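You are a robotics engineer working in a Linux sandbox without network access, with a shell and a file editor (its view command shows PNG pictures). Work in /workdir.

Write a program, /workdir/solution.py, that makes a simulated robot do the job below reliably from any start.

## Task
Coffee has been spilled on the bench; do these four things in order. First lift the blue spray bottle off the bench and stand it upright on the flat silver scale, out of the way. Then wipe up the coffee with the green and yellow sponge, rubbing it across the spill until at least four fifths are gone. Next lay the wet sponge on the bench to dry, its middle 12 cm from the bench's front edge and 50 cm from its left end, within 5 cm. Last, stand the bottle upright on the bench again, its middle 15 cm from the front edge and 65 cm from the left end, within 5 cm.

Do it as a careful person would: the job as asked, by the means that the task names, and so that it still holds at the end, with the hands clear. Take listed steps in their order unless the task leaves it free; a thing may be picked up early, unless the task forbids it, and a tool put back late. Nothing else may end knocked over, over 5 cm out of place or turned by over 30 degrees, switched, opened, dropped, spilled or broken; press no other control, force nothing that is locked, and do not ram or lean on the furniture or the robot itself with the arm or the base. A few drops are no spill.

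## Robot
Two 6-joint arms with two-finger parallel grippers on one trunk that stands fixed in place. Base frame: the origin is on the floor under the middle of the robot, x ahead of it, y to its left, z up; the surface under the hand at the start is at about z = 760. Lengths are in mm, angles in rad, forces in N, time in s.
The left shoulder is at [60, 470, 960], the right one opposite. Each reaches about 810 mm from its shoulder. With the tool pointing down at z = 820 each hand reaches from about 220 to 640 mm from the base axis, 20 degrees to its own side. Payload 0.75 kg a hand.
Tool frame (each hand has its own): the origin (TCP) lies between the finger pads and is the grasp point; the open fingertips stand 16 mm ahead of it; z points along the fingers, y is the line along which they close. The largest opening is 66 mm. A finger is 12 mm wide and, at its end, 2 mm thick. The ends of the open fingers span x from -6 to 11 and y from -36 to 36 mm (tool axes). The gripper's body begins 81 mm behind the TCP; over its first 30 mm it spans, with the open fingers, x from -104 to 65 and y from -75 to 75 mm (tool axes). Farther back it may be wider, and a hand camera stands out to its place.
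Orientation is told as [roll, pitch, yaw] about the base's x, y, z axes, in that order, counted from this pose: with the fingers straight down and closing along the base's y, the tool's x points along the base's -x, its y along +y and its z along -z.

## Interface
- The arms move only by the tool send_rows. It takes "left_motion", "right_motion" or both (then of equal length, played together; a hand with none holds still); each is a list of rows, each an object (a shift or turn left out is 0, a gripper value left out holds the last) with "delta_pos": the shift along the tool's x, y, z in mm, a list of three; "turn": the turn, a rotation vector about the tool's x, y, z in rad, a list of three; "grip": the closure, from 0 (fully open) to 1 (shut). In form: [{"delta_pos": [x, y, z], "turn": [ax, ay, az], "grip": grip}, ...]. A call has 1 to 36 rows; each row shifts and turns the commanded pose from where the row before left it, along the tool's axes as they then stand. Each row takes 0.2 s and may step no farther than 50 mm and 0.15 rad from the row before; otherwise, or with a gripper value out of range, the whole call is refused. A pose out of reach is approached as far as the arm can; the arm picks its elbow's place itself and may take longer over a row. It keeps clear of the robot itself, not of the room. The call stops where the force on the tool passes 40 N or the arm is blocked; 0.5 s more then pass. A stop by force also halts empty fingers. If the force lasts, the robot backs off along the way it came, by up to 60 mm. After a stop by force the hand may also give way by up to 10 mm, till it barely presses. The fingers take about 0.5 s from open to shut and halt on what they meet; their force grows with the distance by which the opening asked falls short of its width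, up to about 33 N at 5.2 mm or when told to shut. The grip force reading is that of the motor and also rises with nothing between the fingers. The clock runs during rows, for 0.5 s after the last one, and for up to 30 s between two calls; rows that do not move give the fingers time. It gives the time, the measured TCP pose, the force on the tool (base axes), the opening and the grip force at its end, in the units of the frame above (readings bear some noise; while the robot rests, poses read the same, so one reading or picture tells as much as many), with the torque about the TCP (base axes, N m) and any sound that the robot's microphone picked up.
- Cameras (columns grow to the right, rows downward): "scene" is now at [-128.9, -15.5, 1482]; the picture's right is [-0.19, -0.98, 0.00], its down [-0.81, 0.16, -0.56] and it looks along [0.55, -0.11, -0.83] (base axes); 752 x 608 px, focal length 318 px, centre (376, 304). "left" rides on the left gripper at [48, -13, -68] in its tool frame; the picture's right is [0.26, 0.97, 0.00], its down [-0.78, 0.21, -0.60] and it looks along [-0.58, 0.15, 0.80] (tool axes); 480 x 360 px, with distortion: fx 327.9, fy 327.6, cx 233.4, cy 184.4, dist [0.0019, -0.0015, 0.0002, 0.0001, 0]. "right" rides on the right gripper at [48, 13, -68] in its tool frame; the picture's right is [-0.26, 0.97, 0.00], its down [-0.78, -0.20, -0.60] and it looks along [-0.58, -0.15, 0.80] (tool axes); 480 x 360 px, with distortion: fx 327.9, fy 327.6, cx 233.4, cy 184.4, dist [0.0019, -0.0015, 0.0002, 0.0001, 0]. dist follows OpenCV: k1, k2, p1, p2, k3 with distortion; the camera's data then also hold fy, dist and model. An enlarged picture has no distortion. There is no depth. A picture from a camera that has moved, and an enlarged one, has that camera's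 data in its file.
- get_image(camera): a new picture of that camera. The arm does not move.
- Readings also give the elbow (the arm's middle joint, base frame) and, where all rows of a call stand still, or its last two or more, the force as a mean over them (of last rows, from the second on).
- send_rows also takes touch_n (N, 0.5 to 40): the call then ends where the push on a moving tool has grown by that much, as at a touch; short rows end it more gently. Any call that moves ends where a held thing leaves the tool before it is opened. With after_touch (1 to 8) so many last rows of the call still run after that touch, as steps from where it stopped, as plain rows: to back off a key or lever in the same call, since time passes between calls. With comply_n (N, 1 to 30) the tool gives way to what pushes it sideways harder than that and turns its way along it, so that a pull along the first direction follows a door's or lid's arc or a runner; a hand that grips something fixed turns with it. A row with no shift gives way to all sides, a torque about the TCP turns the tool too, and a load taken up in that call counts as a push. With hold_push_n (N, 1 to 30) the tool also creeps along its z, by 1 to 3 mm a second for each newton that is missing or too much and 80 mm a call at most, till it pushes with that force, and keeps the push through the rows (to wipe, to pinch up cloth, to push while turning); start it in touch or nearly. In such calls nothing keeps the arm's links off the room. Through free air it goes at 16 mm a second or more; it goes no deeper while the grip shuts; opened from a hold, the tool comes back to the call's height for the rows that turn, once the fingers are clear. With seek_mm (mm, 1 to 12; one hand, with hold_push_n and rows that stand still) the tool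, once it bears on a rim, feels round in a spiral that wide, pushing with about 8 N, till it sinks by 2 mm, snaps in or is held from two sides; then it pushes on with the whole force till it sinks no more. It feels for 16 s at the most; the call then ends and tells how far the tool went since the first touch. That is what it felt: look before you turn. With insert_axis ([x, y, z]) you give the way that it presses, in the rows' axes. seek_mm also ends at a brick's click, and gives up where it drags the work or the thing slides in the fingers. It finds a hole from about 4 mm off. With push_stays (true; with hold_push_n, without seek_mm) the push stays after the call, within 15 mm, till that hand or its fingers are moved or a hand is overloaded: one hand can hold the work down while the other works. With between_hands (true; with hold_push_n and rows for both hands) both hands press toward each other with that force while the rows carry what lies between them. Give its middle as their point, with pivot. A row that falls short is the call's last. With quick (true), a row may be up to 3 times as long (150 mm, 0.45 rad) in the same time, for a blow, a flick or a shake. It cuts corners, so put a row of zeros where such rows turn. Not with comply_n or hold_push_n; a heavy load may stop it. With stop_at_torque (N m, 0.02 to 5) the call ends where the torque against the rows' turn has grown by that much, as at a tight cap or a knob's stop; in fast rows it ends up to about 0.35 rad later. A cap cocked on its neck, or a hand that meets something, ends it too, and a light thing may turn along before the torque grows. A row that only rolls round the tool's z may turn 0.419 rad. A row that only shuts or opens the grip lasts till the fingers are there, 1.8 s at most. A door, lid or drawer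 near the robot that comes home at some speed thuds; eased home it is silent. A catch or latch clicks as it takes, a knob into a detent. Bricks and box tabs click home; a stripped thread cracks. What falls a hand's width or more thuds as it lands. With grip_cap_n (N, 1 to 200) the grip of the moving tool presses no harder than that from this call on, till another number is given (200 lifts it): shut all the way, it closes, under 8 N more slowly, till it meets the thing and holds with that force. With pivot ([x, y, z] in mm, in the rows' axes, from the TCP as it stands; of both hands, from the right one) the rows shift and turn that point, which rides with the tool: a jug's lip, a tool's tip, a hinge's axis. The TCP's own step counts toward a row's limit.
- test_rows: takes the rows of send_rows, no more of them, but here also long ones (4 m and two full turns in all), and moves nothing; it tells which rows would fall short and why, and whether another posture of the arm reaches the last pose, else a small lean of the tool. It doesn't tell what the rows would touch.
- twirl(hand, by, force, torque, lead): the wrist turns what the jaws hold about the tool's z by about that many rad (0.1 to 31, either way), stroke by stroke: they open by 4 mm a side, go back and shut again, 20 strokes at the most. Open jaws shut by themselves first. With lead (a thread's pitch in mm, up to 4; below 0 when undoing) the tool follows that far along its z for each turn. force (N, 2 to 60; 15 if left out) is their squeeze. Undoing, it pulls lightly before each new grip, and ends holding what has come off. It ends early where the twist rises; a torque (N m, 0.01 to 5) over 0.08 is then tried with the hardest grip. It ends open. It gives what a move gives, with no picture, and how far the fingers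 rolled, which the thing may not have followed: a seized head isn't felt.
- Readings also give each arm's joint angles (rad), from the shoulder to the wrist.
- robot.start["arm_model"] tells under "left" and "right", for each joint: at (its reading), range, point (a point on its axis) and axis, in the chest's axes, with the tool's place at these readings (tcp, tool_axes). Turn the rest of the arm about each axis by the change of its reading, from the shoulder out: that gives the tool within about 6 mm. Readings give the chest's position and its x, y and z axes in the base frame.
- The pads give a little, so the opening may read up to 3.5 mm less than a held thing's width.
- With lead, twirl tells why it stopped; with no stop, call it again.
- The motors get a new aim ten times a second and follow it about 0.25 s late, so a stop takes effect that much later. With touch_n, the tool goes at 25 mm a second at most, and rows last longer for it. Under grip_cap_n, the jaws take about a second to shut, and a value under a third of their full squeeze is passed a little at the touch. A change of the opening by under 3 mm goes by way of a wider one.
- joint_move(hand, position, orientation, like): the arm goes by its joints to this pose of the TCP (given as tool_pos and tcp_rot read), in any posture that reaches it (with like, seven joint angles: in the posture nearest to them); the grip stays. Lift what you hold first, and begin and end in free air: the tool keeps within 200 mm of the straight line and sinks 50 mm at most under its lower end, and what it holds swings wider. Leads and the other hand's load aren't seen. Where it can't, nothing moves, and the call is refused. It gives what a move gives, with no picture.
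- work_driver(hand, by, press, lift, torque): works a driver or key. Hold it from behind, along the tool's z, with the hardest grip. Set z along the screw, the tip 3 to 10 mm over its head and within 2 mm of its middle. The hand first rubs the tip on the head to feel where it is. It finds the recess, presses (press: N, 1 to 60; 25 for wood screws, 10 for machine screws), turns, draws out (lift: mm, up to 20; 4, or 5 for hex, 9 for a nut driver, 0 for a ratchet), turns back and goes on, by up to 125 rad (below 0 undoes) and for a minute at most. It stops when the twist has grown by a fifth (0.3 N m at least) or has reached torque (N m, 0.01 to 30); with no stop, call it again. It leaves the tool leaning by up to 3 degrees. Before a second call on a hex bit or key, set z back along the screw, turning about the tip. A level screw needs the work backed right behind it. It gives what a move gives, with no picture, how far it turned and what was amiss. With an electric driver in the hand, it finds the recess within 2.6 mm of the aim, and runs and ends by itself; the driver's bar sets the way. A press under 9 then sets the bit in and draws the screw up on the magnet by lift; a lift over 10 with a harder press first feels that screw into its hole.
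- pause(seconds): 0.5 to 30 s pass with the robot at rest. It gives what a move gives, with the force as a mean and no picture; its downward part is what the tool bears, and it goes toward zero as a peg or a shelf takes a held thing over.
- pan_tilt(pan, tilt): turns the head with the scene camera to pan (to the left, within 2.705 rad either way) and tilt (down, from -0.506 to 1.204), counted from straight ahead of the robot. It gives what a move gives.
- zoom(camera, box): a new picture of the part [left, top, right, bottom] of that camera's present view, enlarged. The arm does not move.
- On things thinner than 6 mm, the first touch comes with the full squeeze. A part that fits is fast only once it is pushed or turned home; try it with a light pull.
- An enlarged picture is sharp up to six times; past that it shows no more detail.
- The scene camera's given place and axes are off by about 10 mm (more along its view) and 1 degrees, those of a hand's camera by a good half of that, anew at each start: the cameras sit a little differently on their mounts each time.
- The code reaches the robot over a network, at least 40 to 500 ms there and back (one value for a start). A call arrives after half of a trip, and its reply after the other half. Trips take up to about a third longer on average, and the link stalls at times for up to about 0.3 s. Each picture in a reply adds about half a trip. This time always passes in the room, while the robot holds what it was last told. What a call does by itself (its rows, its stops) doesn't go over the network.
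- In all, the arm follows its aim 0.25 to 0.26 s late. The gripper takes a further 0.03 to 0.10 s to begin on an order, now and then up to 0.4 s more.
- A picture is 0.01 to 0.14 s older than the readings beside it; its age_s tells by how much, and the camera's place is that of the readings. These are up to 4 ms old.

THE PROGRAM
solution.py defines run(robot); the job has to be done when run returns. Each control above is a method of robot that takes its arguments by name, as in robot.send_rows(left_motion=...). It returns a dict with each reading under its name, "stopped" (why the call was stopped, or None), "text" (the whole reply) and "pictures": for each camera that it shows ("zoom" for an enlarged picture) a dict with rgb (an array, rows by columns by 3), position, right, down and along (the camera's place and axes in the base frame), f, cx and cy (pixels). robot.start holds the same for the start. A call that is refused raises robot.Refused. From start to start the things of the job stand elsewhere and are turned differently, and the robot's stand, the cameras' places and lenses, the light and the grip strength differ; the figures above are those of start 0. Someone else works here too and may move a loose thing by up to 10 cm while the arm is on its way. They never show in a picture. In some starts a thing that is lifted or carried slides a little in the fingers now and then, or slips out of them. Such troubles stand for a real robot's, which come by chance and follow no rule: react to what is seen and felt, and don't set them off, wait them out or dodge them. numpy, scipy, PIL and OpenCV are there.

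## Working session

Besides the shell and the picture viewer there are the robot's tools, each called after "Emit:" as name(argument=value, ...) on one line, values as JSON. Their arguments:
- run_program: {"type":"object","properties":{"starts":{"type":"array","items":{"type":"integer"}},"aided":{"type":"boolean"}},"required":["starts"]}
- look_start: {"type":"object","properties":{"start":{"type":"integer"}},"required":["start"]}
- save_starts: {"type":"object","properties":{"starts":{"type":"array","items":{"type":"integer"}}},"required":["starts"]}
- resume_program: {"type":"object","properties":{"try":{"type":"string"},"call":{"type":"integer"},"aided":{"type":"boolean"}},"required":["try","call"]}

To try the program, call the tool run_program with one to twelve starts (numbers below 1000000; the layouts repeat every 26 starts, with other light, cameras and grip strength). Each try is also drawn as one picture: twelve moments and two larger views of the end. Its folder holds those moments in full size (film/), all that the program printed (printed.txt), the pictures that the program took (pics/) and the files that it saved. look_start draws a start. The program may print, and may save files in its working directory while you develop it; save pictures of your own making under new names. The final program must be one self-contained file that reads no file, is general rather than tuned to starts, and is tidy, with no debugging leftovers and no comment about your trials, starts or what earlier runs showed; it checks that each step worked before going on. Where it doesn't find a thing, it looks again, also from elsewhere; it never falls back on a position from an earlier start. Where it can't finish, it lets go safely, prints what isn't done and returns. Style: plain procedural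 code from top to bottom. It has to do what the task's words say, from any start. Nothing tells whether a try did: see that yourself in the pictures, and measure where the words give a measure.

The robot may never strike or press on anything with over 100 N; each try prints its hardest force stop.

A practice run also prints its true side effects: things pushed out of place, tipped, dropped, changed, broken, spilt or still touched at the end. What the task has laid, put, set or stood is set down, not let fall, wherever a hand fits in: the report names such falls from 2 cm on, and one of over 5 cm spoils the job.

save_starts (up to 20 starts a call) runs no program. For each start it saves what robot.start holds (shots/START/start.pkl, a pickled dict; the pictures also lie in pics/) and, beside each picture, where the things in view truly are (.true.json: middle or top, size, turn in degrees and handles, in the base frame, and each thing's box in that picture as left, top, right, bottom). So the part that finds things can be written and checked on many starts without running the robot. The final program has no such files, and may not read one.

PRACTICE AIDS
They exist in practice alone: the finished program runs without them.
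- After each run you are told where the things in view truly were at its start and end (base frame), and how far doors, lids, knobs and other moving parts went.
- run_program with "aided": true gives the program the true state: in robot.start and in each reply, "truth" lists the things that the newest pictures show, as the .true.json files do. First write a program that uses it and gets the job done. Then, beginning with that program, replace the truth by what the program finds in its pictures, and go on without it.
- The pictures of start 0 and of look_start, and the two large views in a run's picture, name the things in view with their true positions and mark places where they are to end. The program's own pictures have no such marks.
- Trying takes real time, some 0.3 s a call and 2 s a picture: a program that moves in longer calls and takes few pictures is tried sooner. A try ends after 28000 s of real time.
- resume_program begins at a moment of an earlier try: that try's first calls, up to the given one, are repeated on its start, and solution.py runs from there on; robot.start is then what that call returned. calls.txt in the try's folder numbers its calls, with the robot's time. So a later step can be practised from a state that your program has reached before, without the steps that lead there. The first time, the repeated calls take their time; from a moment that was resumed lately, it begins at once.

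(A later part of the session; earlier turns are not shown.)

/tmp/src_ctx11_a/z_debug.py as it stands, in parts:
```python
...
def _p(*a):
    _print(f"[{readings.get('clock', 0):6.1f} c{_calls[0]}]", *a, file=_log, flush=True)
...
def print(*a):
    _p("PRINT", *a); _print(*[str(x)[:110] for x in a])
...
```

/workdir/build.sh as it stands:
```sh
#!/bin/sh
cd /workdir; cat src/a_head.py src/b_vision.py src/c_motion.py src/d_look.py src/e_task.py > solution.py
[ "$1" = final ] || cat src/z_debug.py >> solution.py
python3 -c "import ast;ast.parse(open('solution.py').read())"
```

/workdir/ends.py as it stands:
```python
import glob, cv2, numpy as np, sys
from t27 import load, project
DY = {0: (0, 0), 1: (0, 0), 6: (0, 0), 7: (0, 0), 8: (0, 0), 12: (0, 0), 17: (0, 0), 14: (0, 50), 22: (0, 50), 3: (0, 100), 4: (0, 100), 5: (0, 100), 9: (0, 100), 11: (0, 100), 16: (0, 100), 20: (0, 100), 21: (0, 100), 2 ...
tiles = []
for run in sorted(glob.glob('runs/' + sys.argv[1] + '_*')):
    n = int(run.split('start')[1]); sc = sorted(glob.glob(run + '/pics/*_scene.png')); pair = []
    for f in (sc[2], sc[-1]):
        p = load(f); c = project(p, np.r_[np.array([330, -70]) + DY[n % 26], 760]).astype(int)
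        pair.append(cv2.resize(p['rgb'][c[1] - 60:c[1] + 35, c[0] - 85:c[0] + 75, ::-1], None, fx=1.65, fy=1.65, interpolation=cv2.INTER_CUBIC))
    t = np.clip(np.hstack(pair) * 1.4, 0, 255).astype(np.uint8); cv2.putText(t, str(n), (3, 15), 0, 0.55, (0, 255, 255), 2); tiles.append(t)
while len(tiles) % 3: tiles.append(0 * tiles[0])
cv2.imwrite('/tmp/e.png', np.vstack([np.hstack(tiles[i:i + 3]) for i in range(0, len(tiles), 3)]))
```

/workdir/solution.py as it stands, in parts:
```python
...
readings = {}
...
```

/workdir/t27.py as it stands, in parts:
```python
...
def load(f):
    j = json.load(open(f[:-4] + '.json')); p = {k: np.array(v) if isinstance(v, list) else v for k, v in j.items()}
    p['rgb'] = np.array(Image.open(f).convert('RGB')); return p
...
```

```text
truly, parts that move: glass cleaner bottle trigger turns from 0 (shut) to 20 (open) degrees: -0 at the start, -0 to -0 on the way, -0 at the end; flat digital scale tare button slides from 0 (shut) to 2 (open) mm: -0 at the start, -0 to -0 on the way, -0 at the end; clear lot key slides from 0 (shut) to 4 (open) mm: -0 at the start, -0 to -0 on the way, -0 at the end; ink pad lid turns from 0 (shut) to 182 (open) degrees: 182 at the start, 182 to 182 on the way, 182 at the end; measure key slides from 0 (shut) to 4 (open) mm: -0 at the start, -0 to -0 on the way, -0 at the end; count key slides from 0 (shut) to 4 (open) mm: -0 at the start, -0 to -0 on the way, -0 at the end; add to lot key slides from 0 (shut) to 4 (open) mm: -0 at the start, -0 to -0 on the way, -0 at the end; back light switch turns from -22 (shut) to 22 (open) degrees: 22 at the start, 22 to 22 on the way, 22 at the end
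All four steps are done.

start 136: the program ran to its end; ended at 240 s after 117 calls; force stops 0; side effects: none; picture: runs/065_start136/film.png
truly, at the start (base frame, mm): glass cleaner bottle middle [416.0, -99.0, 872.0], turned -68.0 degrees; flat digital scale pan top [378.0, -300.0, 778.0], turned -90.0 degrees; bench sponge middle [373.0, 217.0, 776.0]; bench front top [410.0, -450.0, 760.0], turned -90.0 degrees; glass cleaner bottle trigger middle [404.0, -71.0, 940.0], turned to -0.0 degrees (shut 0.0, open 20.0); ink pad middle [528.0, 210.0, 767.0], turned -90.0 degrees; pen middle [525.0, 0.0, 765.0], turned -94.0 degrees; count key middle [625.0, 81.0, 804.0], slid to -0.0 (shut 0.0, open 4.0); measure key middle [625.0, 27.0, 804.0], slid to -0.0 (shut 0.0, open 4.0); blue dust cloth middle [350.0, 389.0, 764.0], its own corners [[234.0, 493.0, 764.0], [245.0, 276.0, 763.0], [463.0, 287.0, 767.0], [453.0, 502.0, 765.0]], 100% lying open; ink pad lid middle [602.0, 210.0, 765.0], turned to 182.0 degrees (shut 0.0, open 182.0); flat digital scale middle [360.0, -300.0, 769.0], turned -90.0 degrees; add to lot key middle [625.0, -27.0, 804.0], slid to -0.0 (shut 0.0, open 4.0); flat digital scale tare button middle [274.0, -355.0, 779.0], slid to -0.0 (shut 0.0, open 2.0); main switch middle [675.0, 84.0, 832.0], turned to 22.0 degrees (shut -22.0, open 22.0); back light switch middle [675.0, 38.0, 832.0], turned to 22.0 degrees (shut -22.0, open 22.0)
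truly, at the end (base frame, mm): glass cleaner bottle middle [362.0, -93.0, 872.0], turned -124.0 degrees; flat digital scale pan top [378.0, -300.0, 778.0], turned -90.0 degrees; bench sponge middle [335.0, 60.0, 776.0]; bench front top [410.0, -450.0, 760.0], turned -90.0 degrees; blue dust cloth middle [350.0, 389.0, 764.0], its own corners [[234.0, 493.0, 764.0], [245.0, 276.0, 763.0], [462.0, 286.0, 767.0], [453.0, 502.0, 765.0]], 100% lying open; flat digital scale tare button middle [274.0, -355.0, 779.0], slid to -0.0 (shut 0.0, open 2.0); flat digital scale middle [360.0, -300.0, 769.0], turned -90.0 degrees; old yellow lot card middle [528.0, 420.0, 760.0], its own corners [[493.0, 485.0, 760.0], [487.0, 358.0, 760.0], [563.0, 354.0, 760.0], [569.0, 481.0, 760.0]], 100% lying open; red reject tray middle [594.0, -512.0, 774.0], turned -90.0 degrees; green pass tray middle [594.0, -435.0, 774.0], turned -90.0 degrees; white lot card middle [620.0, 380.0, 760.0], turned -86.0 degrees; ink pad middle [528.0, 210.0, 767.0], turned -90.0 degrees
truly, parts that move: glass cleaner bottle trigger turns from 0 (shut) to 20 (open) degrees: -0 at the start, -0 to -0 on the way, -0 at the end; count key slides from 0 (shut) to 4 (open) mm: -0 at the start, -0 to -0 on the way, -0 at the end; measure key slides from 0 (shut) to 4 (open) mm: -0 at the start, -0 to -0 on the way, -0 at the end; ink pad lid turns from 0 (shut) to 182 (open) degrees: 182 at the start, 182 to 182 on the way, 182 at the end; add to lot key slides from 0 (shut) to 4 (open) mm: -0 at the start, -0 to -0 on the way, -0 at the end; flat digital scale tare button slides from 0 (shut) to 2 (open) mm: -0 at the start, -0 to -0 on the way, -0 at the end; main switch turns from -22 (shut) to 22 (open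) degrees: 22 at the start, 22 to 22 on the way, 22 at the end; back light switch turns from -22 (shut) to 22 (open) degrees: 22 at the start, 22 to 22 on the way, 22 at the end
All four steps are done.

start 137: the program ran to its end; ended at 181 s after 116 calls; force stops 0; side effects: none; picture: runs/065_start137/film.png
truly, at the start (base frame, mm): glass cleaner bottle middle [429.0, -122.0, 872.0], turned 9.0 degrees; flat digital scale pan top [378.0, -300.0, 778.0], turned -90.0 degrees; bench sponge middle [369.0, 91.0, 776.0]; bench front top [410.0, -450.0, 760.0], turned -90.0 degrees; glass cleaner bottle trigger middle [398.0, -127.0, 940.0], turned to -0.0 degrees (shut 0.0, open 20.0); flat digital scale middle [360.0, -300.0, 769.0], turned -90.0 degrees; pen middle [525.0, 0.0, 765.0], turned -94.0 degrees; flat digital scale tare button middle [274.0, -355.0, 779.0], slid to -0.0 (shut 0.0, open 2.0); undersize washer middle [519.0, -222.0, 765.0], turned -90.0 degrees; ink pad middle [528.0, 210.0, 767.0], turned -90.0 degrees; green pass tray middle [594.0, -435.0, 774.0], turned -90.0 degrees; large washer middle [560.0, -220.0, 765.0], turned -90.0 degrees; count key middle [625.0, 81.0, 804.0], slid to -0.0 (shut 0.0, open 4.0); measure key middle [625.0, 27.0, 804.0], slid to -0.0 (shut 0.0, open 4.0); black hex nut middle [520.0, -183.0, 767.0], turned -70.0 degrees; hex nut middle [702.0, -361.0, 823.0], turned -78.0 degrees
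truly, at the end (base frame, mm): glass cleaner bottle middle [367.0, -104.0, 872.0], turned 29.0 degrees; flat digital scale pan top [378.0, -300.0, 778.0], turned -90.0 degrees; bench sponge middle [332.0, 62.0, 776.0]; bench front top [410.0, -450.0, 760.0], turned -90.0 degrees; blue dust cloth middle [350.0, 389.0, 764.0], its own corners [[234.0, 493.0, 764.0], [245.0, 276.0, 763.0], [463.0, 287.0, 767.0], [453.0, 502.0, 765.0]], 100% lying open; flat digital scale tare button middle [274.0, -355.0, 779.0], slid to -0.0 (shut 0.0, open 2.0); flat digital scale middle [360.0, -300.0, 769.0], turned -90.0 degrees; old yellow lot card middle [528.0, 420.0, 760.0], its own corners [[493.0, 485.0, 760.0], [487.0, 358.0, 760.0], [563.0, 354.0, 760.0], [569.0, 481.0, 760.0]], 100% lying open; glass cleaner bottle trigger middle [340.0, -119.0, 940.0], turned to -0.0 degrees (shut 0.0, open 20.0); red reject tray middle [594.0, -512.0, 774.0], turned -90.0 degrees; green pass tray middle [594.0, -435.0, 774.0], turned -90.0 degrees; white lot card middle [620.0, 380.0, 760.0], turned -86.0 degrees; ink pad middle [528.0, 210.0, 767.0], turned -90.0 degrees
truly, parts that move: glass cleaner bottle trigger turns from 0 (shut) to 20 (open) degrees: -0 at the start, -0 to -0 on the way, -0 at the end; flat digital scale tare button slides from 0 (shut) to 2 (open) mm: -0 at the start, -0 to -0 on the way, -0 at the end; count key slides from 0 (shut) to 4 (open) mm: -0 at the start, -0 to -0 on the way, -0 at the end; measure key slides from 0 (shut) to 4 (open) mm: -0 at the start, -0 to -0 on the way, -0 at the end; clear lot key slides from 0 (shut) to 4 (open) mm: -0 at the start, -0 to -0 on the way, -0 at the end; add to lot key slides from 0 (shut) to 4 (open) mm: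 -0 at the start, -0 to -0 on the way, -0 at the end; field knob turns from -35 (shut) to 35 (open) degrees: -35 at the start, -35 to -35 on the way, -35 at the end; top lamp switch turns from -22 (shut) to 22 (open) degrees: 22 at the start, 22 to 22 on the way, 22 at the end
All four steps are done.
```

```bash
cd /workdir && python3 ends.py 065; python3 - <<'E'
import cv2,glob,numpy as np
for s in (127,131):
    fs=sorted(glob.glob(f'runs/065_start{s}/pics/*_zoom.png'))
    ims=[]
    for f in fs:
        i=cv2.imread(f); i=cv2.resize(i,(170,170),interpolation=cv2.INTER_AREA); i=np.clip(i*1.3,0,255).astype(np.uint8); cv2.putText(i,f.split('/')[-1][:3],(3,15),0,0.5,(0,255,255),2); ims.append(i)
    while len(ims)%9: ims.append(0*ims[0])
    cv2.imwrite(f'/tmp/z{s}.png',np.vstack([np.hstack(ims[k:k+9]) for k in range(0,len(ims),9)]))
E
```

```text
(no output)
```

View /tmp/e.png

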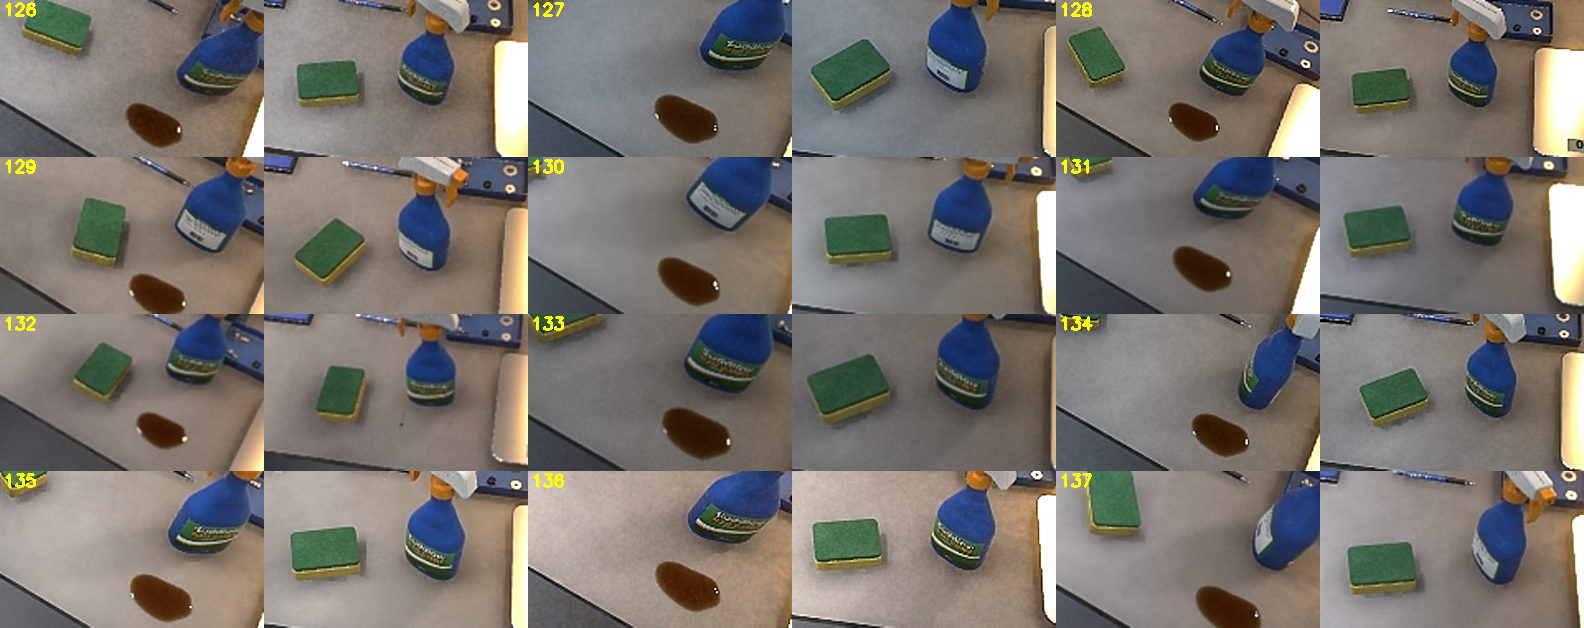

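View /tmp/z127.png

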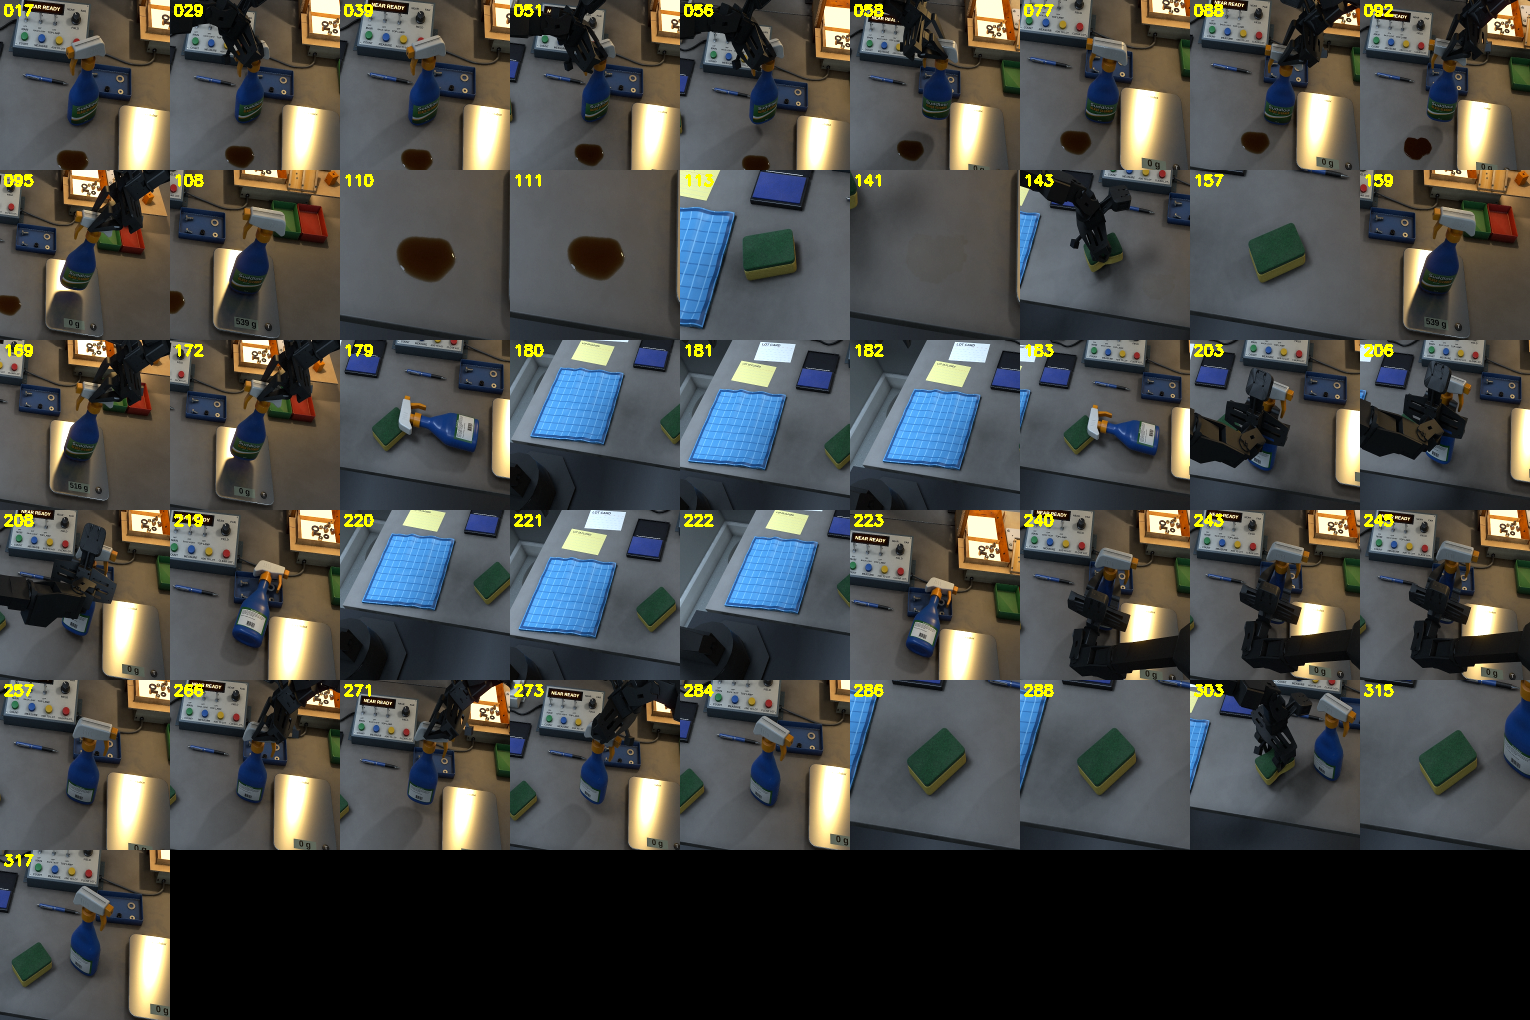

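View /tmp/z131.png

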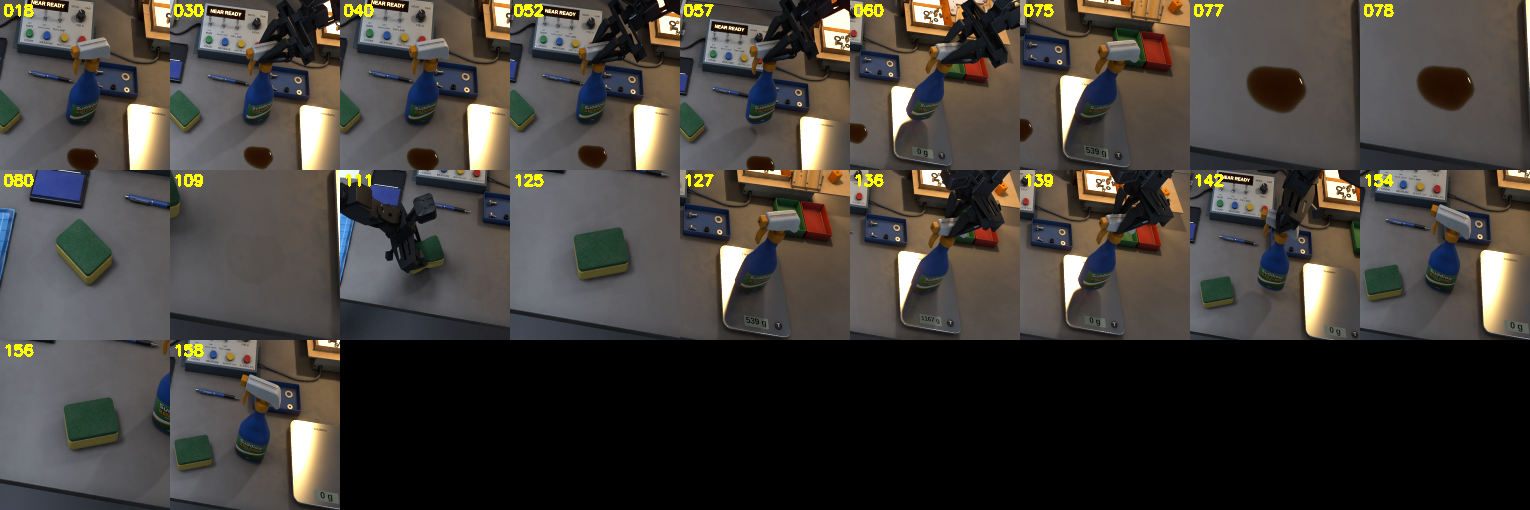

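```bash
cd /workdir && ls runs/065_start127/pics | sed -n '/^179/,/^224/p' | grep png | tr '\n' ' '; ls runs/065_start127/film; sed -n 150,200p runs/065_start127/calls.txt | tr '\n' ';'; cat src/z_debug.py src/y_resume.py lg.sh; python3 - <<'E'
import cv2,numpy as np
ims=[]
for n in (183,203,206,208,219,257):
    i=cv2.imread(f'runs/065_start127/pics/{n:03d}_zoom.png'); i=cv2.resize(i,(480,480)); i=np.clip(i*1.7,0,255).astype(np.uint8); cv2.putText(i,str(n),(3,15),0,0.55,(0,255,255),2); ims.append(i)
cv2.imwrite('/tmp/a.png',np.vstack([np.hstack(ims[:3]),np.hstack(ims[3:])]))
E
```

```text
179_zoom.png 180_zoom.png 181_zoom.png 182_zoom.png 183_zoom.png 187_left.png 189_left.png 203_zoom.png 206_zoom.png 208_zoom.png 218_scene.png 219_zoom.png 220_zoom.png 221_zoom.png 222_zoom.png 223_zoom.png 228_right.png 230_right.png 240_zoom.png 243_zoom.png 245_zoom.png 256_scene.png 257_zoom.png 259_right.png 262_right.png 266_zoom.png 271_zoom.png 273_zoom.png 283_scene.png 284_zoom.png 285_scene.png 286_zoom.png 287_scene.png 288_zoom.png 291_left.png 293_left.png 297_left.png 303_zoom.png 309_left.png 314_scene.png 315_zoom.png 316_scene.png 317_zoom.png 00_0s.png
01_25s.png
02_57s.png
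03_103s.png
04_135s.png
05_171s.png
06_237s.png
07_322s.png
08_366s.png
09_442s.png
10_465s.png
11_516s.png
150 273.1 s send_rows;151 273.3 s get_image;152 273.6 s zoom;153 274.8 s zoom;154 276.0 s zoom;155 277.3 s zoom;156 278.6 s zoom;157 287.4 s send_rows;158 289.4 s send_rows;159 289.6 s get_image;160 292.9 s send_rows;161 293.1 s get_image;162 296.8 s send_rows;163 299.2 s send_rows;164 301.7 s send_rows;165 303.0 s send_rows;166 304.1 s send_rows;167 305.2 s send_rows;168 306.5 s send_rows;169 314.5 s send_rows;170 318.6 s send_rows;171 320.6 s send_rows;172 321.7 s send_rows;173 321.9 s zoom;174 323.3 s send_rows;175 324.4 s send_rows;176 324.7 s zoom;177 328.1 s send_rows;178 328.4 s zoom;179 330.8 s send_rows;180 331.9 s send_rows;181 333.1 s send_rows;182 334.4 s send_rows;183 336.3 s send_rows;184 337.9 s send_rows;185 339.6 s send_rows;186 345.3 s send_rows;187 345.6 s get_image;188 345.9 s zoom;189 346.8 s zoom;190 347.9 s zoom;191 349.0 s zoom;192 350.0 s zoom;193 361.0 s send_rows;194 362.1 s send_rows;195 366.3 s send_rows;196 366.6 s get_image;197 370.2 s send_rows;198 370.4 s get_image;199 372.4 s send_rows;200 374.9 s send_rows;

# ======== debug tail
import pickle as _pk, time as _time, traceback as _tb
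np.set_printoptions(precision=1, suppress=True, linewidth=200)
_log = open("log.txt", "w"); _fits = []; _truth = {}; _calls = [0]
def _p(*a):
    _print(f"[{readings.get('clock', 0):6.1f} c{_calls[0]}]", *a, file=_log, flush=True)
_print = print
def print(*a):
    _p("PRINT", *a); _print(*[str(x)[:110] for x in a])
def _fmt(v):
    if isinstance(v, np.ndarray) and v.shape == (3, 3): return f"<yaw {np.degrees(heading_of(v[:, 0])):.1f} z {np.degrees(v[:2, 2])}>"
    if isinstance(v, np.ndarray) and v.ndim == 2: return f"<{len(v)} mean {v.mean(axis=0) if len(v) else 0}>"
    if isinstance(v, (tuple, list)): return "(" + ", ".join(_fmt(x) for x in v) + ")"
    if isinstance(v, float): return f"{v:.2f}"
    if isinstance(v, dict): return "{..}"
    return str(v)
def _wrap(name, extra=None):
    if name not in globals(): return
    f = globals()[name]
    def g(*a, **k):
        try: r = f(*a, **k)
        except Exception as e:
            _p(name, "RAISED", repr(e), _keep(a, k, None) if name in ("measure", "find_bottle", "find_sponge") and _last[0] else ""); raise
        x = extra(a, k, r) if extra else ""
        if x is not None: _p(name, "" if r is None else "-> " + _fmt(r), x)
        return r
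    globals()[name] = g
def _meas(a, k, r):
    if r is None: return ""
    pos, rot = tool_pose(a[1])
    return f"d {r[0] - a[3]} in tool {(r[0] + (206 if a[2] is BOTTLE else 32) * UP - pos) @ rot}"
_agreement = agreement; _last = [None]; _lastargs = [None]
def agreement(pic, thing, pos, rot):
    r = _agreement(pic, thing, pos, rot); _last[0] = (pic, thing, pos, rot, r); return r
_refine = refine
def refine(pic, thing, pos, rot, spread, *a):
    _lastargs[0] = (pos, rot, spread); return _refine(pic, thing, pos, rot, spread, *a)
def _keep(a, k, r):
    pic, thing, pos, rot, q = _last[0]
    im = np.ascontiguousarray(pic["rgb"][:, :, ::-1])
    if "unhidden" in pic: im[..., 2] = np.maximum(im[..., 2], 70 * (1 - pic["unhidden"]))
    for c, o in outlines(pic, thing, pos, rot): cv2.polylines(im, [np.round(o * 16).astype(np.int32)], True, (255, 0, 255), 1, cv2.LINE_AA, 4)
    n = len(_fits); cv2.imwrite(f"fit_{n:02d}.jpg", im); _fits.append(0)
    t = _truth.get("glass cleaner bottle" if thing["name"] == "bottle" else "bench sponge"); e = ""
    _pk.dump(dict(pic={x: y for x, y in pic.items() if x != "colours"}, thing=thing["name"], args=_lastargs[0], fit=(pos, rot), truth=t, readings={x: y for x, y in readings.items() if x not in ("pictures", "truth", "text")}), open(f"fit_{n:02d}.pkl", "wb"))
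    if r is not None and isinstance(r[0], dict): r = r[1]
    if t and r is not None: e = f"err {r[0] + (r[1] @ (8.5, 0, 112.5) if thing is BOTTLE and 'unhidden' not in pic else 8.5 * r[1][:, 0] + 112.5 * UP if thing is BOTTLE else 16 * UP) - t['centre']}" + (f" tilt {t['tilt']}" if t.get("tilt") else "")
    return f"fit{n} q {np.round(q * 100)} {e}"
for _n in ("head_mount", "find_bench", "find_scale", "plan_carry", "plan_raising", "find_spill", "coffee_left", "lower_till_borne", "let_go"): _wrap(_n)
def _moved(a, k, r):
    pos, rot = tool_pose(a[1]); return f"{a[1][0]} at {pos} err {pos - a[2]} rot {np.degrees(Rotation.from_matrix(rot @ a[3].T).magnitude()):.1f} w {np.linalg.norm(wrist_from_shoulder(a[1], pos, rot)):.0f} F {np.round(readings[a[1] + '_wrist_force'])} op {readings[a[1] + '_opening']}"
_wrap("sponge_clings", lambda a, k, r: _keep(a, k, None) + " truth " + str(_truth.get("bench sponge", {}).get("centre")))
_wrap("send", lambda a, k, r: None)
_wrap("set_grip", lambda a, k, r: f"{tool_pose(a[1])[0]} {readings[a[1] + '_finger_force']}"); _wrap("move", _moved); _wrap("measure", lambda a, k, r: _meas(a, k, r) + " " + _keep(a, k, r)); _wrap("find_bottle", _keep); _wrap("find_sponge", _keep)
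_wrap("scale_outline"); _wrap("sight", lambda a, k, r: ("" if r is None else f"d {r[0] - a[3]} ") + _keep(a, k, r))
_follow = follow; _jlog = []
def follow(robot, hand, poses):
    j0, l0 = present_joints(hand), known.get(hand + " lead", 0 * JOINT_LAG); path = [j0]
    for pose in poses: path.append(joints_for(hand, pose, path[-1]))
    _follow(robot, hand, poses)
    if len(poses) == 54 and readings[hand + "_opening"] < 40: _p("follow", tool_pose(hand)[0], "err", tool_pose(hand)[0] - poses[-1][0], readings[hand + "_wrist_force"], readings[hand + "_opening"])
    _jlog.append(dict(lag=JOINT_LAG, hand=hand, path=np.array(path), lead=l0, end=present_joints(hand), pose=poses[-1], got=tool_pose(hand), opening=readings[hand + "_opening"], force=readings[hand + "_wrist_force"], call=_calls[0], J=forward(hand, path[-1])[2]))
    _pk.dump(_jlog, open("joints.pkl", "wb"))
class _Spy:
    def __init__(s, r): s.r = r
    def __getattr__(s, n):
        v = getattr(s.r, n)
        if n in ("start", "Refused"): return v
        def g(**k):
            _calls[0] += 1
            r = v(**k)
            for t in r.get("truth") or []: _truth[t["name"]] = t
            return r
        return g
_run = run
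def run(robot):
    try: _run(_Spy(robot))
    except Exception: _p(_tb.format_exc()); _print("CRASH")


# ======== practice harness: goes on from a fallen bottle
def _state(robot):
    robot.get_image(camera="scene"); t = _truth["glass cleaner bottle"]; _p("STATE", t["centre"], "tilt", t["tilt"]); _print("STATE", t["centre"], "tilt", t["tilt"]); return t
def _run(robot):
    readings.update(robot.start); known.clear()
    arms = robot.start.get("arm_model") or _pk.load(open("/workdir/shots/0/start.pkl", "rb"))["arm_model"]
    known.update({"arms": arms, "head mount": np.zeros(6), "biases": [np.zeros(3)]})
    complete(robot, survey); known["scale"] = find_scale(robot); known.update(grip=None, failed=[], stopovers=0)
    for n in range(3):
        try: bottle_to_bench(robot)
        except RuntimeError as e: print(e); known["failed"].append(known["grip"]); let_go(robot)
        if _state(robot)["tilt"] < 5: return
#!/bin/sh
sed 's/RuntimeError//; s/ \+/ /g; s/\[ /[/g; s/\. / /g; s/\.\]/]/g; s/ \]/]/g; s/stopped in row/row/; s/the force on the tool passed its limit/FORCE/; s/ z \[0 0\]//; s/-0\b\([^.]\)/0\1/g; s/; the commanded pose.*//; s/(the readings are.*//' /workdir/runs/$1/log.txt | grep -v "find_bench" | cut -c1-175
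```

View /tmp/a.png

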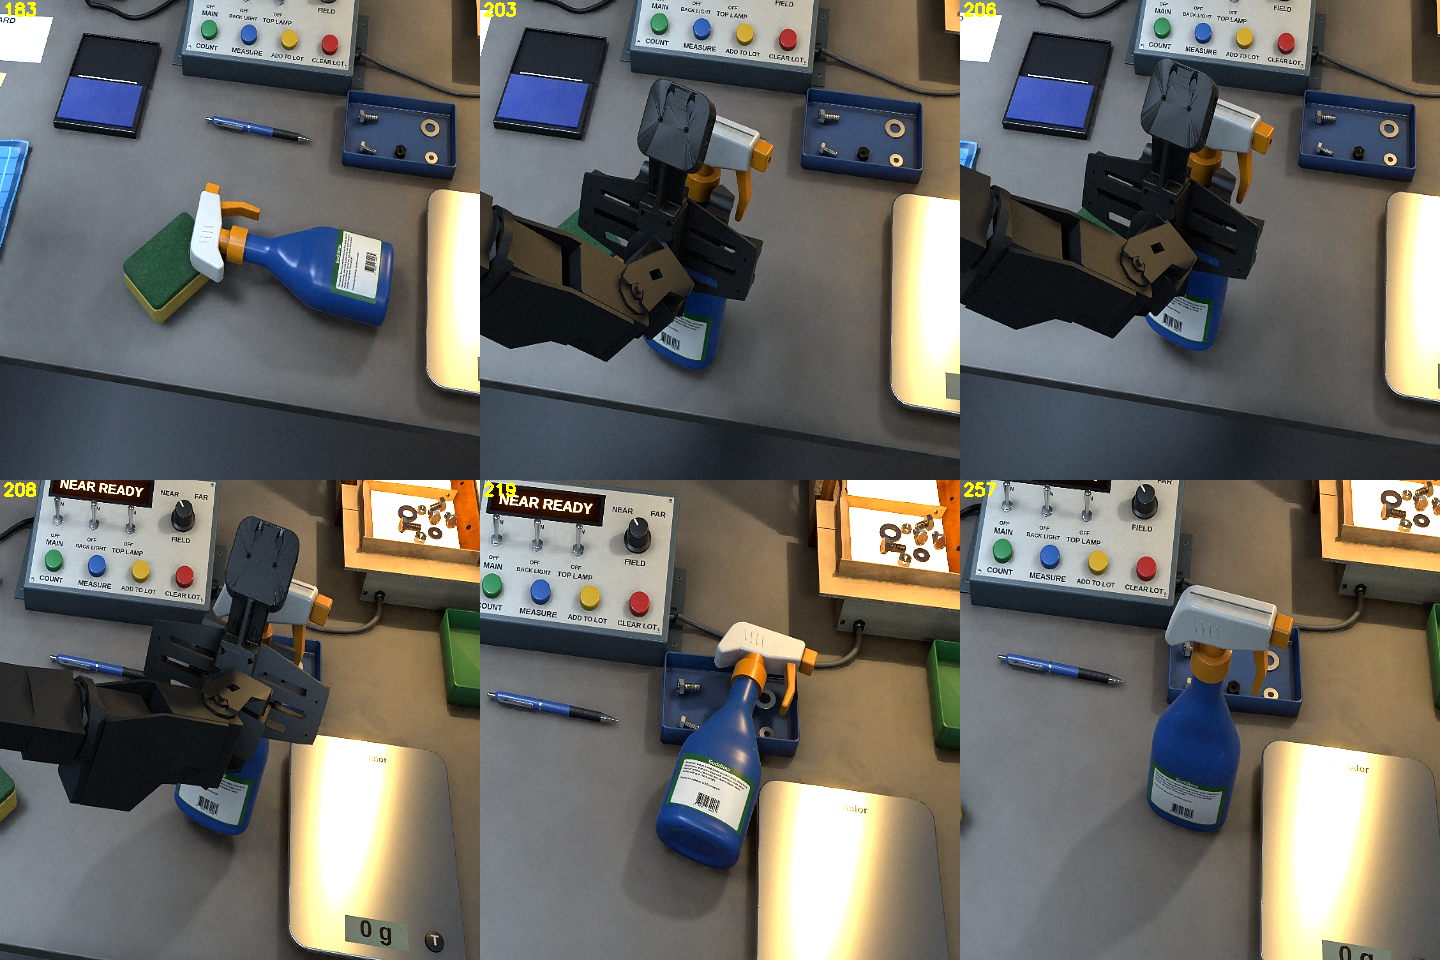

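```bash
cd /workdir && cat > src/y_watch.py <<'E'


# ======== practice harness: the bottle's true state around the set-down
def _watch(name):
    f = globals()[name]
    def g(robot, *a, **k):
        r = f(robot, *a, **k)
        if readings.get(a[0] + "_tool_pos", [0, 0, 2000])[2] < 1000:
            robot.get_image(camera="scene"); t = _truth["glass cleaner bottle"]; _p("   TRUE after", name, t["centre"], "tilt", t["tilt"], {k: v for k, v in t.items() if k in ("up", "axes", "turn")})
        return r
    globals()[name] = g
for _n in ("move", "set_grip"): _watch(_n)
E
./build.sh && cat src/y_resume.py src/y_watch.py >> solution.py; python3 - <<'E'
import json,glob
print([t for t in json.load(open(sorted(glob.glob('/workdir/shots/0/pics/*scene.true.json'))[0])) if 'bottle' in str(t)][:1] if 1 else '')
E
```

```text
[]
```

Emit:
resume_program(try="065_start127", call=150, aided=true)

```text
start 127: the program ran to its end; ended at 446 s after 118 calls; force stops 0; side effects: new washer was pushed out of place; picture: runs/066_start127/film.png
truly, at the start (base frame, mm): glass cleaner bottle middle [430.0, -7.0, 872.0], turned -58.0 degrees; flat digital scale pan top [378.0, -200.0, 778.0], turned -90.0 degrees; bench sponge middle [383.0, 290.0, 776.0]; bench front top [410.0, -350.0, 760.0], turned -90.0 degrees; glass cleaner bottle trigger middle [413.0, 19.0, 940.0], turned to -0.0 degrees (shut 0.0, open 20.0); flat digital scale middle [360.0, -200.0, 769.0], turned -90.0 degrees; flat digital scale tare button middle [274.0, -255.0, 779.0], slid to -0.0 (shut 0.0, open 2.0); black hex nut middle [520.0, -83.0, 767.0], turned -70.0 degrees; thin hex bolt middle [516.0, -42.0, 768.0], turned -12.0 degrees; undersize washer middle [519.0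, -122.0, 765.0], turned -90.0 degrees; blue goods tray middle [540.0, -80.0, 771.0], turned -90.0 degrees; large washer middle [560.0, -120.0, 765.0], turned -90.0 degrees; long hex bolt middle [560.0, -40.0, 769.0], turned 10.0 degrees; pen middle [525.0, 100.0, 765.0], turned -94.0 degrees; ink pad middle [528.0, 310.0, 767.0], turned -90.0 degrees; count key middle [625.0, 181.0, 804.0], slid to -0.0 (shut 0.0, open 4.0)
truly, at the end (base frame, mm): glass cleaner bottle middle [416.0, -54.0, 872.0], turned 78.0 degrees; flat digital scale pan top [378.0, -200.0, 778.0], turned -90.0 degrees; bench sponge middle [338.0, 224.0, 776.0]; bench front top [410.0, -350.0, 760.0], turned -90.0 degrees; blue dust cloth middle [350.0, 489.0, 764.0], its own corners [[234.0, 593.0, 764.0], [245.0, 376.0, 763.0], [463.0, 387.0, 767.0], [453.0, 602.0, 765.0]], 100% lying open; flat digital scale tare button middle [274.0, -255.0, 779.0], slid to -0.0 (shut 0.0, open 2.0); old yellow lot card middle [528.0, 520.0, 760.0], its own corners [[493.0, 585.0, 760.0], [487.0, 459.0, 760.0], [563.0, 455.0, 760.0], [569.0, 581.0, 760.0]], 100% lying open; ink pad middle [528.0, 310.0, 767.0], turned -90.0 degrees; red reject tray middle [594.0, -412.0, 774.0], turned -90.0 degrees; flat digital scale middle [360.0, -200.0, 769.0], turned -90.0 degrees; white lot card middle [620.0, 480.0, 760.0], turned -86.0 degrees; ink pad lid middle [602.0, 310.0, 765.0], turned to 182.0 degrees (shut 0.0, open 182.0); green pass tray middle [594.0, -335.0, 774.0], turned -90.0 degrees; glass cleaner bottle trigger middle [409.0, -84.0, 940.0], turned to -0.0 degrees (shut 0.0, open 20.0)
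truly, parts that move: glass cleaner bottle trigger turns from 0 (shut) to 20 (open) degrees: -0 at the start, -0 to -0 on the way, -0 at the end; flat digital scale tare button slides from 0 (shut) to 2 (open) mm: -0 at the start, -0 to -0 on the way, -0 at the end; count key slides from 0 (shut) to 4 (open) mm: -0 at the start, -0 to -0 on the way, -0 at the end; ink pad lid turns from 0 (shut) to 182 (open) degrees: 182 at the start, 182 to 182 on the way, 182 at the end; measure key slides from 0 (shut) to 4 (open) mm: -0 at the start, -0 to -0 on the way, -0 at the end; add to lot key slides from 0 (shut) to 4 (open) mm: -0 at the start, -0 to -0 on the way, -0 at the end; back light switch turns from -22 (shut) to 22 (open) degrees: 22 at the start, 22 to 22 on the way, 22 at the end; top lamp switch turns from -22 (shut) to 22 (open) degrees: 22 at the start, 22 to 22 on the way, 22 at the end
STATE [494.0, -87.0, 795.0] tilt 85
STATE [416.0, -54.0, 872.0] tilt 0
```

```bash
cd /workdir && ./lg.sh 066_start127 | grep -v scale_outline | cut -c1-170
```

```text
[279.0 c7] head_mount -> [2.5 10.2 -4.7 0 0 0] 
[281.2 c10] find_scale -> ([357.5 -200 778], <yaw 0.0>) 
[281.2 c16] find_bottle -> ([337.4 -73.2 790.5], <yaw -6.0 z [6 57]>) fit0 q [70 87] err [1.6 -1.2 -5.4] tilt 86
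[281.2 c16] plan_raising -> (left, 130, 1.13, -0.26) 
[299.1 c17] move l at [346.4 61.8 1040.6] err [1.3 -0.5 -9.4] rot 1.6 w 513 F [-10 13 -5] op 65.9
[301.0 c18] move l at [350.1 52.8 938.9] err [-0.7 -1.3 0.8] rot 0.3 w 473 F [2 -3 6] op 65.9
[301.0 c19] TRUE after move [356.0, 39.0, 794.0] tilt 86 {}
[301.0 c20] measure -> ([351.6 80.4 785.6], <yaw 1.8 z [-0.2 -0.2]>) d [-1.8 1.4 -2.5] in tool [-78.1 1.3 96.8] fit1 q [49 87] err [-4.4 41.4 7.6] tilt 86
[305.4 c21] move l at [351.9 81.9 844.5] err [0 -1.4 0.3] rot 0.3 w 431 F [2 -3 4] op 65.9
[305.4 c22] TRUE after move [356.0, 39.0, 794.0] tilt 86 {}
[305.4 c23] measure -> ([348.3 78.8 785.9], <yaw 1.2 z [0.2 -0.3]>) d [-3.3 -1.5 0.3] in tool [-8.6 3.2 25.4] fit2 q [65 90] err [-7.7 39.8 7.9] tilt 86
[309.9 c24] set_grip -> 46.20 [351.3 83.9 842.3] 0.0
[309.9 c25] TRUE after set_grip [356.0, 39.0, 794.0] tilt 86 {}
[312.3 c26] move l at [350.7 94.2 819.3] err [0.5 -2.1 1.9] rot 0.3 w 417 F [2 -2 6] op 46.2
[312.3 c27] TRUE after move [356.0, 39.0, 794.0] tilt 86 {}
[318.8 c31] move l at [349.8 80.6 791] err [1.1 -1.8 2.4] rot 0.7 w 424 F [5 -6 18] op 45.4
[318.8 c32] TRUE after move [356.0, 33.0, 786.0] tilt 90 {}
[320.4 c33] set_grip -> 29.60 [346 81.7 786.5] 29.1
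[320.4 c34] TRUE after set_grip [355.0, 34.0, 788.0] tilt 89 {}
[333.1 c36] follow [315.4 67.9 922.6] err [-2.7 4.9 -17.9] [2.9, -14.8, -10.7] 29.0
[336.1 c38] set_grip -> 29.00 [314.5 68.3 923.4] 28.4
[336.1 c39] TRUE after set_grip [308.0, 81.0, 874.0] tilt 15 {}
[336.1 c40] sight -> ([304.4 80 784], <yaw -104.4 z [0 0]>) d [-21.4 17.6 0] fit3 q [97 91] err [-4.7 -9.3 22.5] tilt 15
[338.1 c41] move l at [314.2 68.3 931.5] err [-0.3 0 -3.9] rot 0.5 w 369 F [2 1 -15] op 29.0
[338.1 c42] TRUE after move [307.0, 81.0, 882.0] tilt 15 {}
[339.6 c43] move l at [314 67.9 941.6] err [-0.5 -0.4 0.2] rot 0.2 w 370 F [1 -1 -15] op 29.0
[339.6 c44] TRUE after move [307.0, 80.0, 892.0] tilt 15 {}
[339.6 c45] sight -> ([294.9 80.5 799.3], <yaw -104.0 z [3 -0.4]>) d [-9 1 -2.9] fit4 q [97 95] err [-14.2 -7.7 19.9] tilt 15
[343.7 c46] move l at [400.4 -62.6 940.9] err [-0.2 1.1 -0.5] rot 0.2 w 517 F [-8 20 -4] op 29.0
[343.7 c47] TRUE after move [393.0, -51.0, 889.0] tilt 16 {}
[343.7 c48] sight -> ([386.4 -50.5 795.1], <yaw -104.8 z [1.1 0.7]>) d [-3.9 0.5 -6.4] fit5 q [92 89] err [-8.8 -7.7 18.7] tilt 16
[346.8 c49] move l at [405.9 -62.3 924.4] err [0.1 -3 10.7] rot 1.0 w 514 F [0 -3 6] op 29.0
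[346.8 c50] TRUE after move [398.0, -50.0, 874.0] tilt 16 {}
[348.3 c51] move l at [407.5 -62.6 924.2] err [1.6 -0.3 4.8] rot 0.5 w 514 F [0 -2 7] op 29.0
[348.3 c52] TRUE after move [399.0, -50.0, 873.0] tilt 17 {}
[349.9 c53] move l at [407.9 -62.3 924] err [2 0 4.8] rot 0.7 w 514 F [3 -9 9] op 29.0
[349.9 c54] TRUE after move [399.0, -50.0, 873.0] tilt 17 {}
[349.9 c54] lower_till_borne 
[352.4 c55] set_grip -> 46.00 [408.1 -62.2 924.1] 0.1
[352.4 c56] TRUE after set_grip [494.0, -87.0, 795.0] tilt 85 {}
[354.7 c57] move l at [348.3 -44 952.7] err [-0.6 1.1 -11.3] rot 1.2 w 485 F [6 -18 -5] op 46.0
[354.7 c58] TRUE after move [494.0, -87.0, 795.0] tilt 85 {}
[356.6 c59] set_grip -> 65.90 [348.1 -43.6 952.7] 0.1
[356.6 c60] TRUE after set_grip [494.0, -87.0, 795.0] tilt 85 {}
[358.6 c61] move l at [347.5 -43.3 1049.6] err [-0.6 0.3 -0.4] rot 0.3 w 510 F [1 -2 -7] op 65.9
[364.4 c62] move l at [310.8 451.1 1066.2] err [0.8 1.1 -3.8] rot 1.7 w 397 F [-9 0 -8] op 65.9
[364.4 c63] STATE [494.0, -87.0, 795.0] tilt 85
[364.4 c69] find_bottle -> ([397.8 -41.7 777.8], <yaw -110.6 z [53.6 -20]>) fit6 q [82 78] err [6 -1.9 -9.4] tilt 85
[364.4 c69] plan_raising -> (right, 40, 1.82, -0.26) 
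[380.3 c71] move r at [376.6 -112.3 1039.5] err [2.5 0.3 -10.5] rot 1.3 w 537 F [-10 -17 -8] op 65.7
[384.6 c72] move r at [426.4 -53.7 878.3] err [-0.5 -1.1 -0.8] rot 0.8 w 549 F [-13 -16 0] op 65.7
[384.6 c73] TRUE after move [494.0, -87.0, 795.0] tilt 85 {}
[384.6 c74] measure -> ([536.1 -96.3 792.9], <yaw 1.0 z [-2.4 -2.9]>) d [-4.7 -1.2 5] in tool [-95.6 -0.7 86.9] fit7 q [82 54] err [42.1 -9.3 13.9] tilt 85
[388.8 c75] move r at [498.6 -80.5 836.3] err [-1.5 2.4 -1] rot 0.7 w 564 F [-16 -17 1] op 65.7
[388.8 c76] TRUE after move [494.0, -87.0, 795.0] tilt 85 {}
[388.8 c77] measure -> ([537.8 -96.7 793.6], <yaw 0.5 z [-3.1 -2.9]>) d [1.6 -0.4 0.7] in tool [-37.3 -1.5 22.7] fit8 q [85 46] err [43.8 -9.7 14.6] tilt 85
[392.0 c78] set_grip -> 45.80 [499.3 -79.8 836.2] 0.1
[392.0 c79] TRUE after set_grip [494.0, -87.0, 795.0] tilt 85 {}
[394.9 c80] move r at [529.7 -95.6 828.7] err [0.5 -2 0.2] rot 0.4 w 574 F [-20 -19 1] op 45.8
[394.9 c81] TRUE after move [494.0, -87.0, 795.0] tilt 85 {}
[397.6 c82] move r at [538.5 -94.8 800] err [0.1 2.2 2] rot 0.2 w 579 F [-21 -19 4] op 46.0
[397.6 c83] TRUE after move [494.0, -87.0, 795.0] tilt 85 {}
[399.3 c84] set_grip -> 30.00 [538.7 -94.4 799.2] 29.4
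[399.3 c85] TRUE after set_grip [493.0, -87.0, 795.0] tilt 85 {}
[411.8 c87] follow [406.2 -54.4 929.1] err [1.8 -4.4 -8.9] [-0.2, -3.0, 0.0] 29.8
[414.9 c89] set_grip -> 29.80 [405.8 -54.6 928] 27.6
[414.9 c90] TRUE after set_grip [407.0, -62.0, 885.0] tilt 4 {}
[414.9 c91] sight -> ([392.2 -51.4 784], <yaw -107.3 z [0 0]>) d [-19.5 -1.8 0] fit9 q [92 95] err [-17.3 2.5 11.5] tilt 4
[416.8 c92] move r at [405.7 -53.8 936.1] err [-0.1 0.8 -3.9] rot 0.4 w 500 F [5 16 -17] op 29.8
[416.8 c93] TRUE after move [407.0, -62.0, 893.0] tilt 4 {}
[418.4 c94] move r at [405.2 -55 946.4] err [-0.6 -0.4 0.4] rot 0.2 w 495 F [6 18 -18] op 29.8
[418.4 c95] TRUE after move [407.0, -63.0, 903.0] tilt 4 {}
[418.4 c96] sight -> ([390.4 -53.6 801.3], <yaw -106.6 z [0.3 0.4]>) d [-1.2 -1.9 -1.1] fit10 q [93 95] err [-19 1.2 10.9] tilt 4
[420.5 c97] move r at [404.2 -55.3 946.5] err [0.1 -0.1 0.5] rot 0.2 w 495 F [0 -6 -9] op 29.8
[420.5 c98] TRUE after move [406.0, -63.0, 903.0] tilt 3 {}
[420.5 c99] sight -> ([389.6 -53.6 801.8], <yaw -106.7 z [0.3 0.3]>) d [-1 -1.5 -0.7] fit11 q [93 95] err [-18.8 1.3 10.4] tilt 4
[423.7 c100] move r at [406.7 -47.8 919.1] err [0.2 1.1 6.5] rot 0.7 w 508 F [-5 -16 3] op 29.8
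[423.7 c101] TRUE after move [408.0, -55.0, 876.0] tilt 4 {}
[425.2 c102] move r at [406.8 -48 916.5] err [0.1 -0.2 2.4] rot 0.1 w 508 F [-6 -16 5] op 29.8
[425.2 c103] TRUE after move [408.0, -55.0, 873.0] tilt 4 {}
[426.8 c104] move r at [406.8 -47.1 916.4] err [0.1 0.7 4.9] rot 0.4 w 510 F [-6 -15 8] op 29.8
[426.8 c105] TRUE after move [408.0, -54.0, 873.0] tilt 4 {}
[428.3 c106] move r at [406.7 -46.3 916.3] err [0 1.5 4.9] rot 0.7 w 509 F [2 5 6] op 29.8
[428.3 c107] TRUE after move [408.0, -54.0, 873.0] tilt 4 {}
[429.8 c108] move r at [406.6 -46.1 916.2] err [-0.1 1.7 4.9] rot 1.0 w 509 F [2 0 11] op 29.8
[429.8 c109] TRUE after move [408.0, -54.0, 873.0] tilt 4 {}
[429.8 c109] lower_till_borne 
[432.3 c110] set_grip -> 46.00 [406.6 -46.1 916.4] 0.0
[432.3 c111] TRUE after set_grip [417.0, -54.0, 873.0] tilt 1 {}
[434.0 c112] move r at [378.5 -40.9 903.7] err [53.8 -16.6 -2.5] rot 1.4 w 508 F [-1 -7 4] op 46.0
[434.0 c113] TRUE after move [416.0, -54.0, 872.0] tilt 0 {}
[436.1 c114] set_grip -> 65.90 [378.5 -41 903.4] 0.1
[436.1 c115] TRUE after set_grip [416.0, -54.0, 872.0] tilt 0 {}
[438.8 c116] move r at [376.9 -42 1048.2] err [-1.6 -1 -1.8] rot 0.4 w 498 F [0 -1 -8] op 65.9
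[445.2 c117] move r at [310.3 -500.2 1063.7] err [0.3 -0.2 -6.3] rot 2.1 w 396 F [-9 3 -9] op 65.9
[445.2 c118] STATE [416.0, -54.0, 872.0] tilt 0
```

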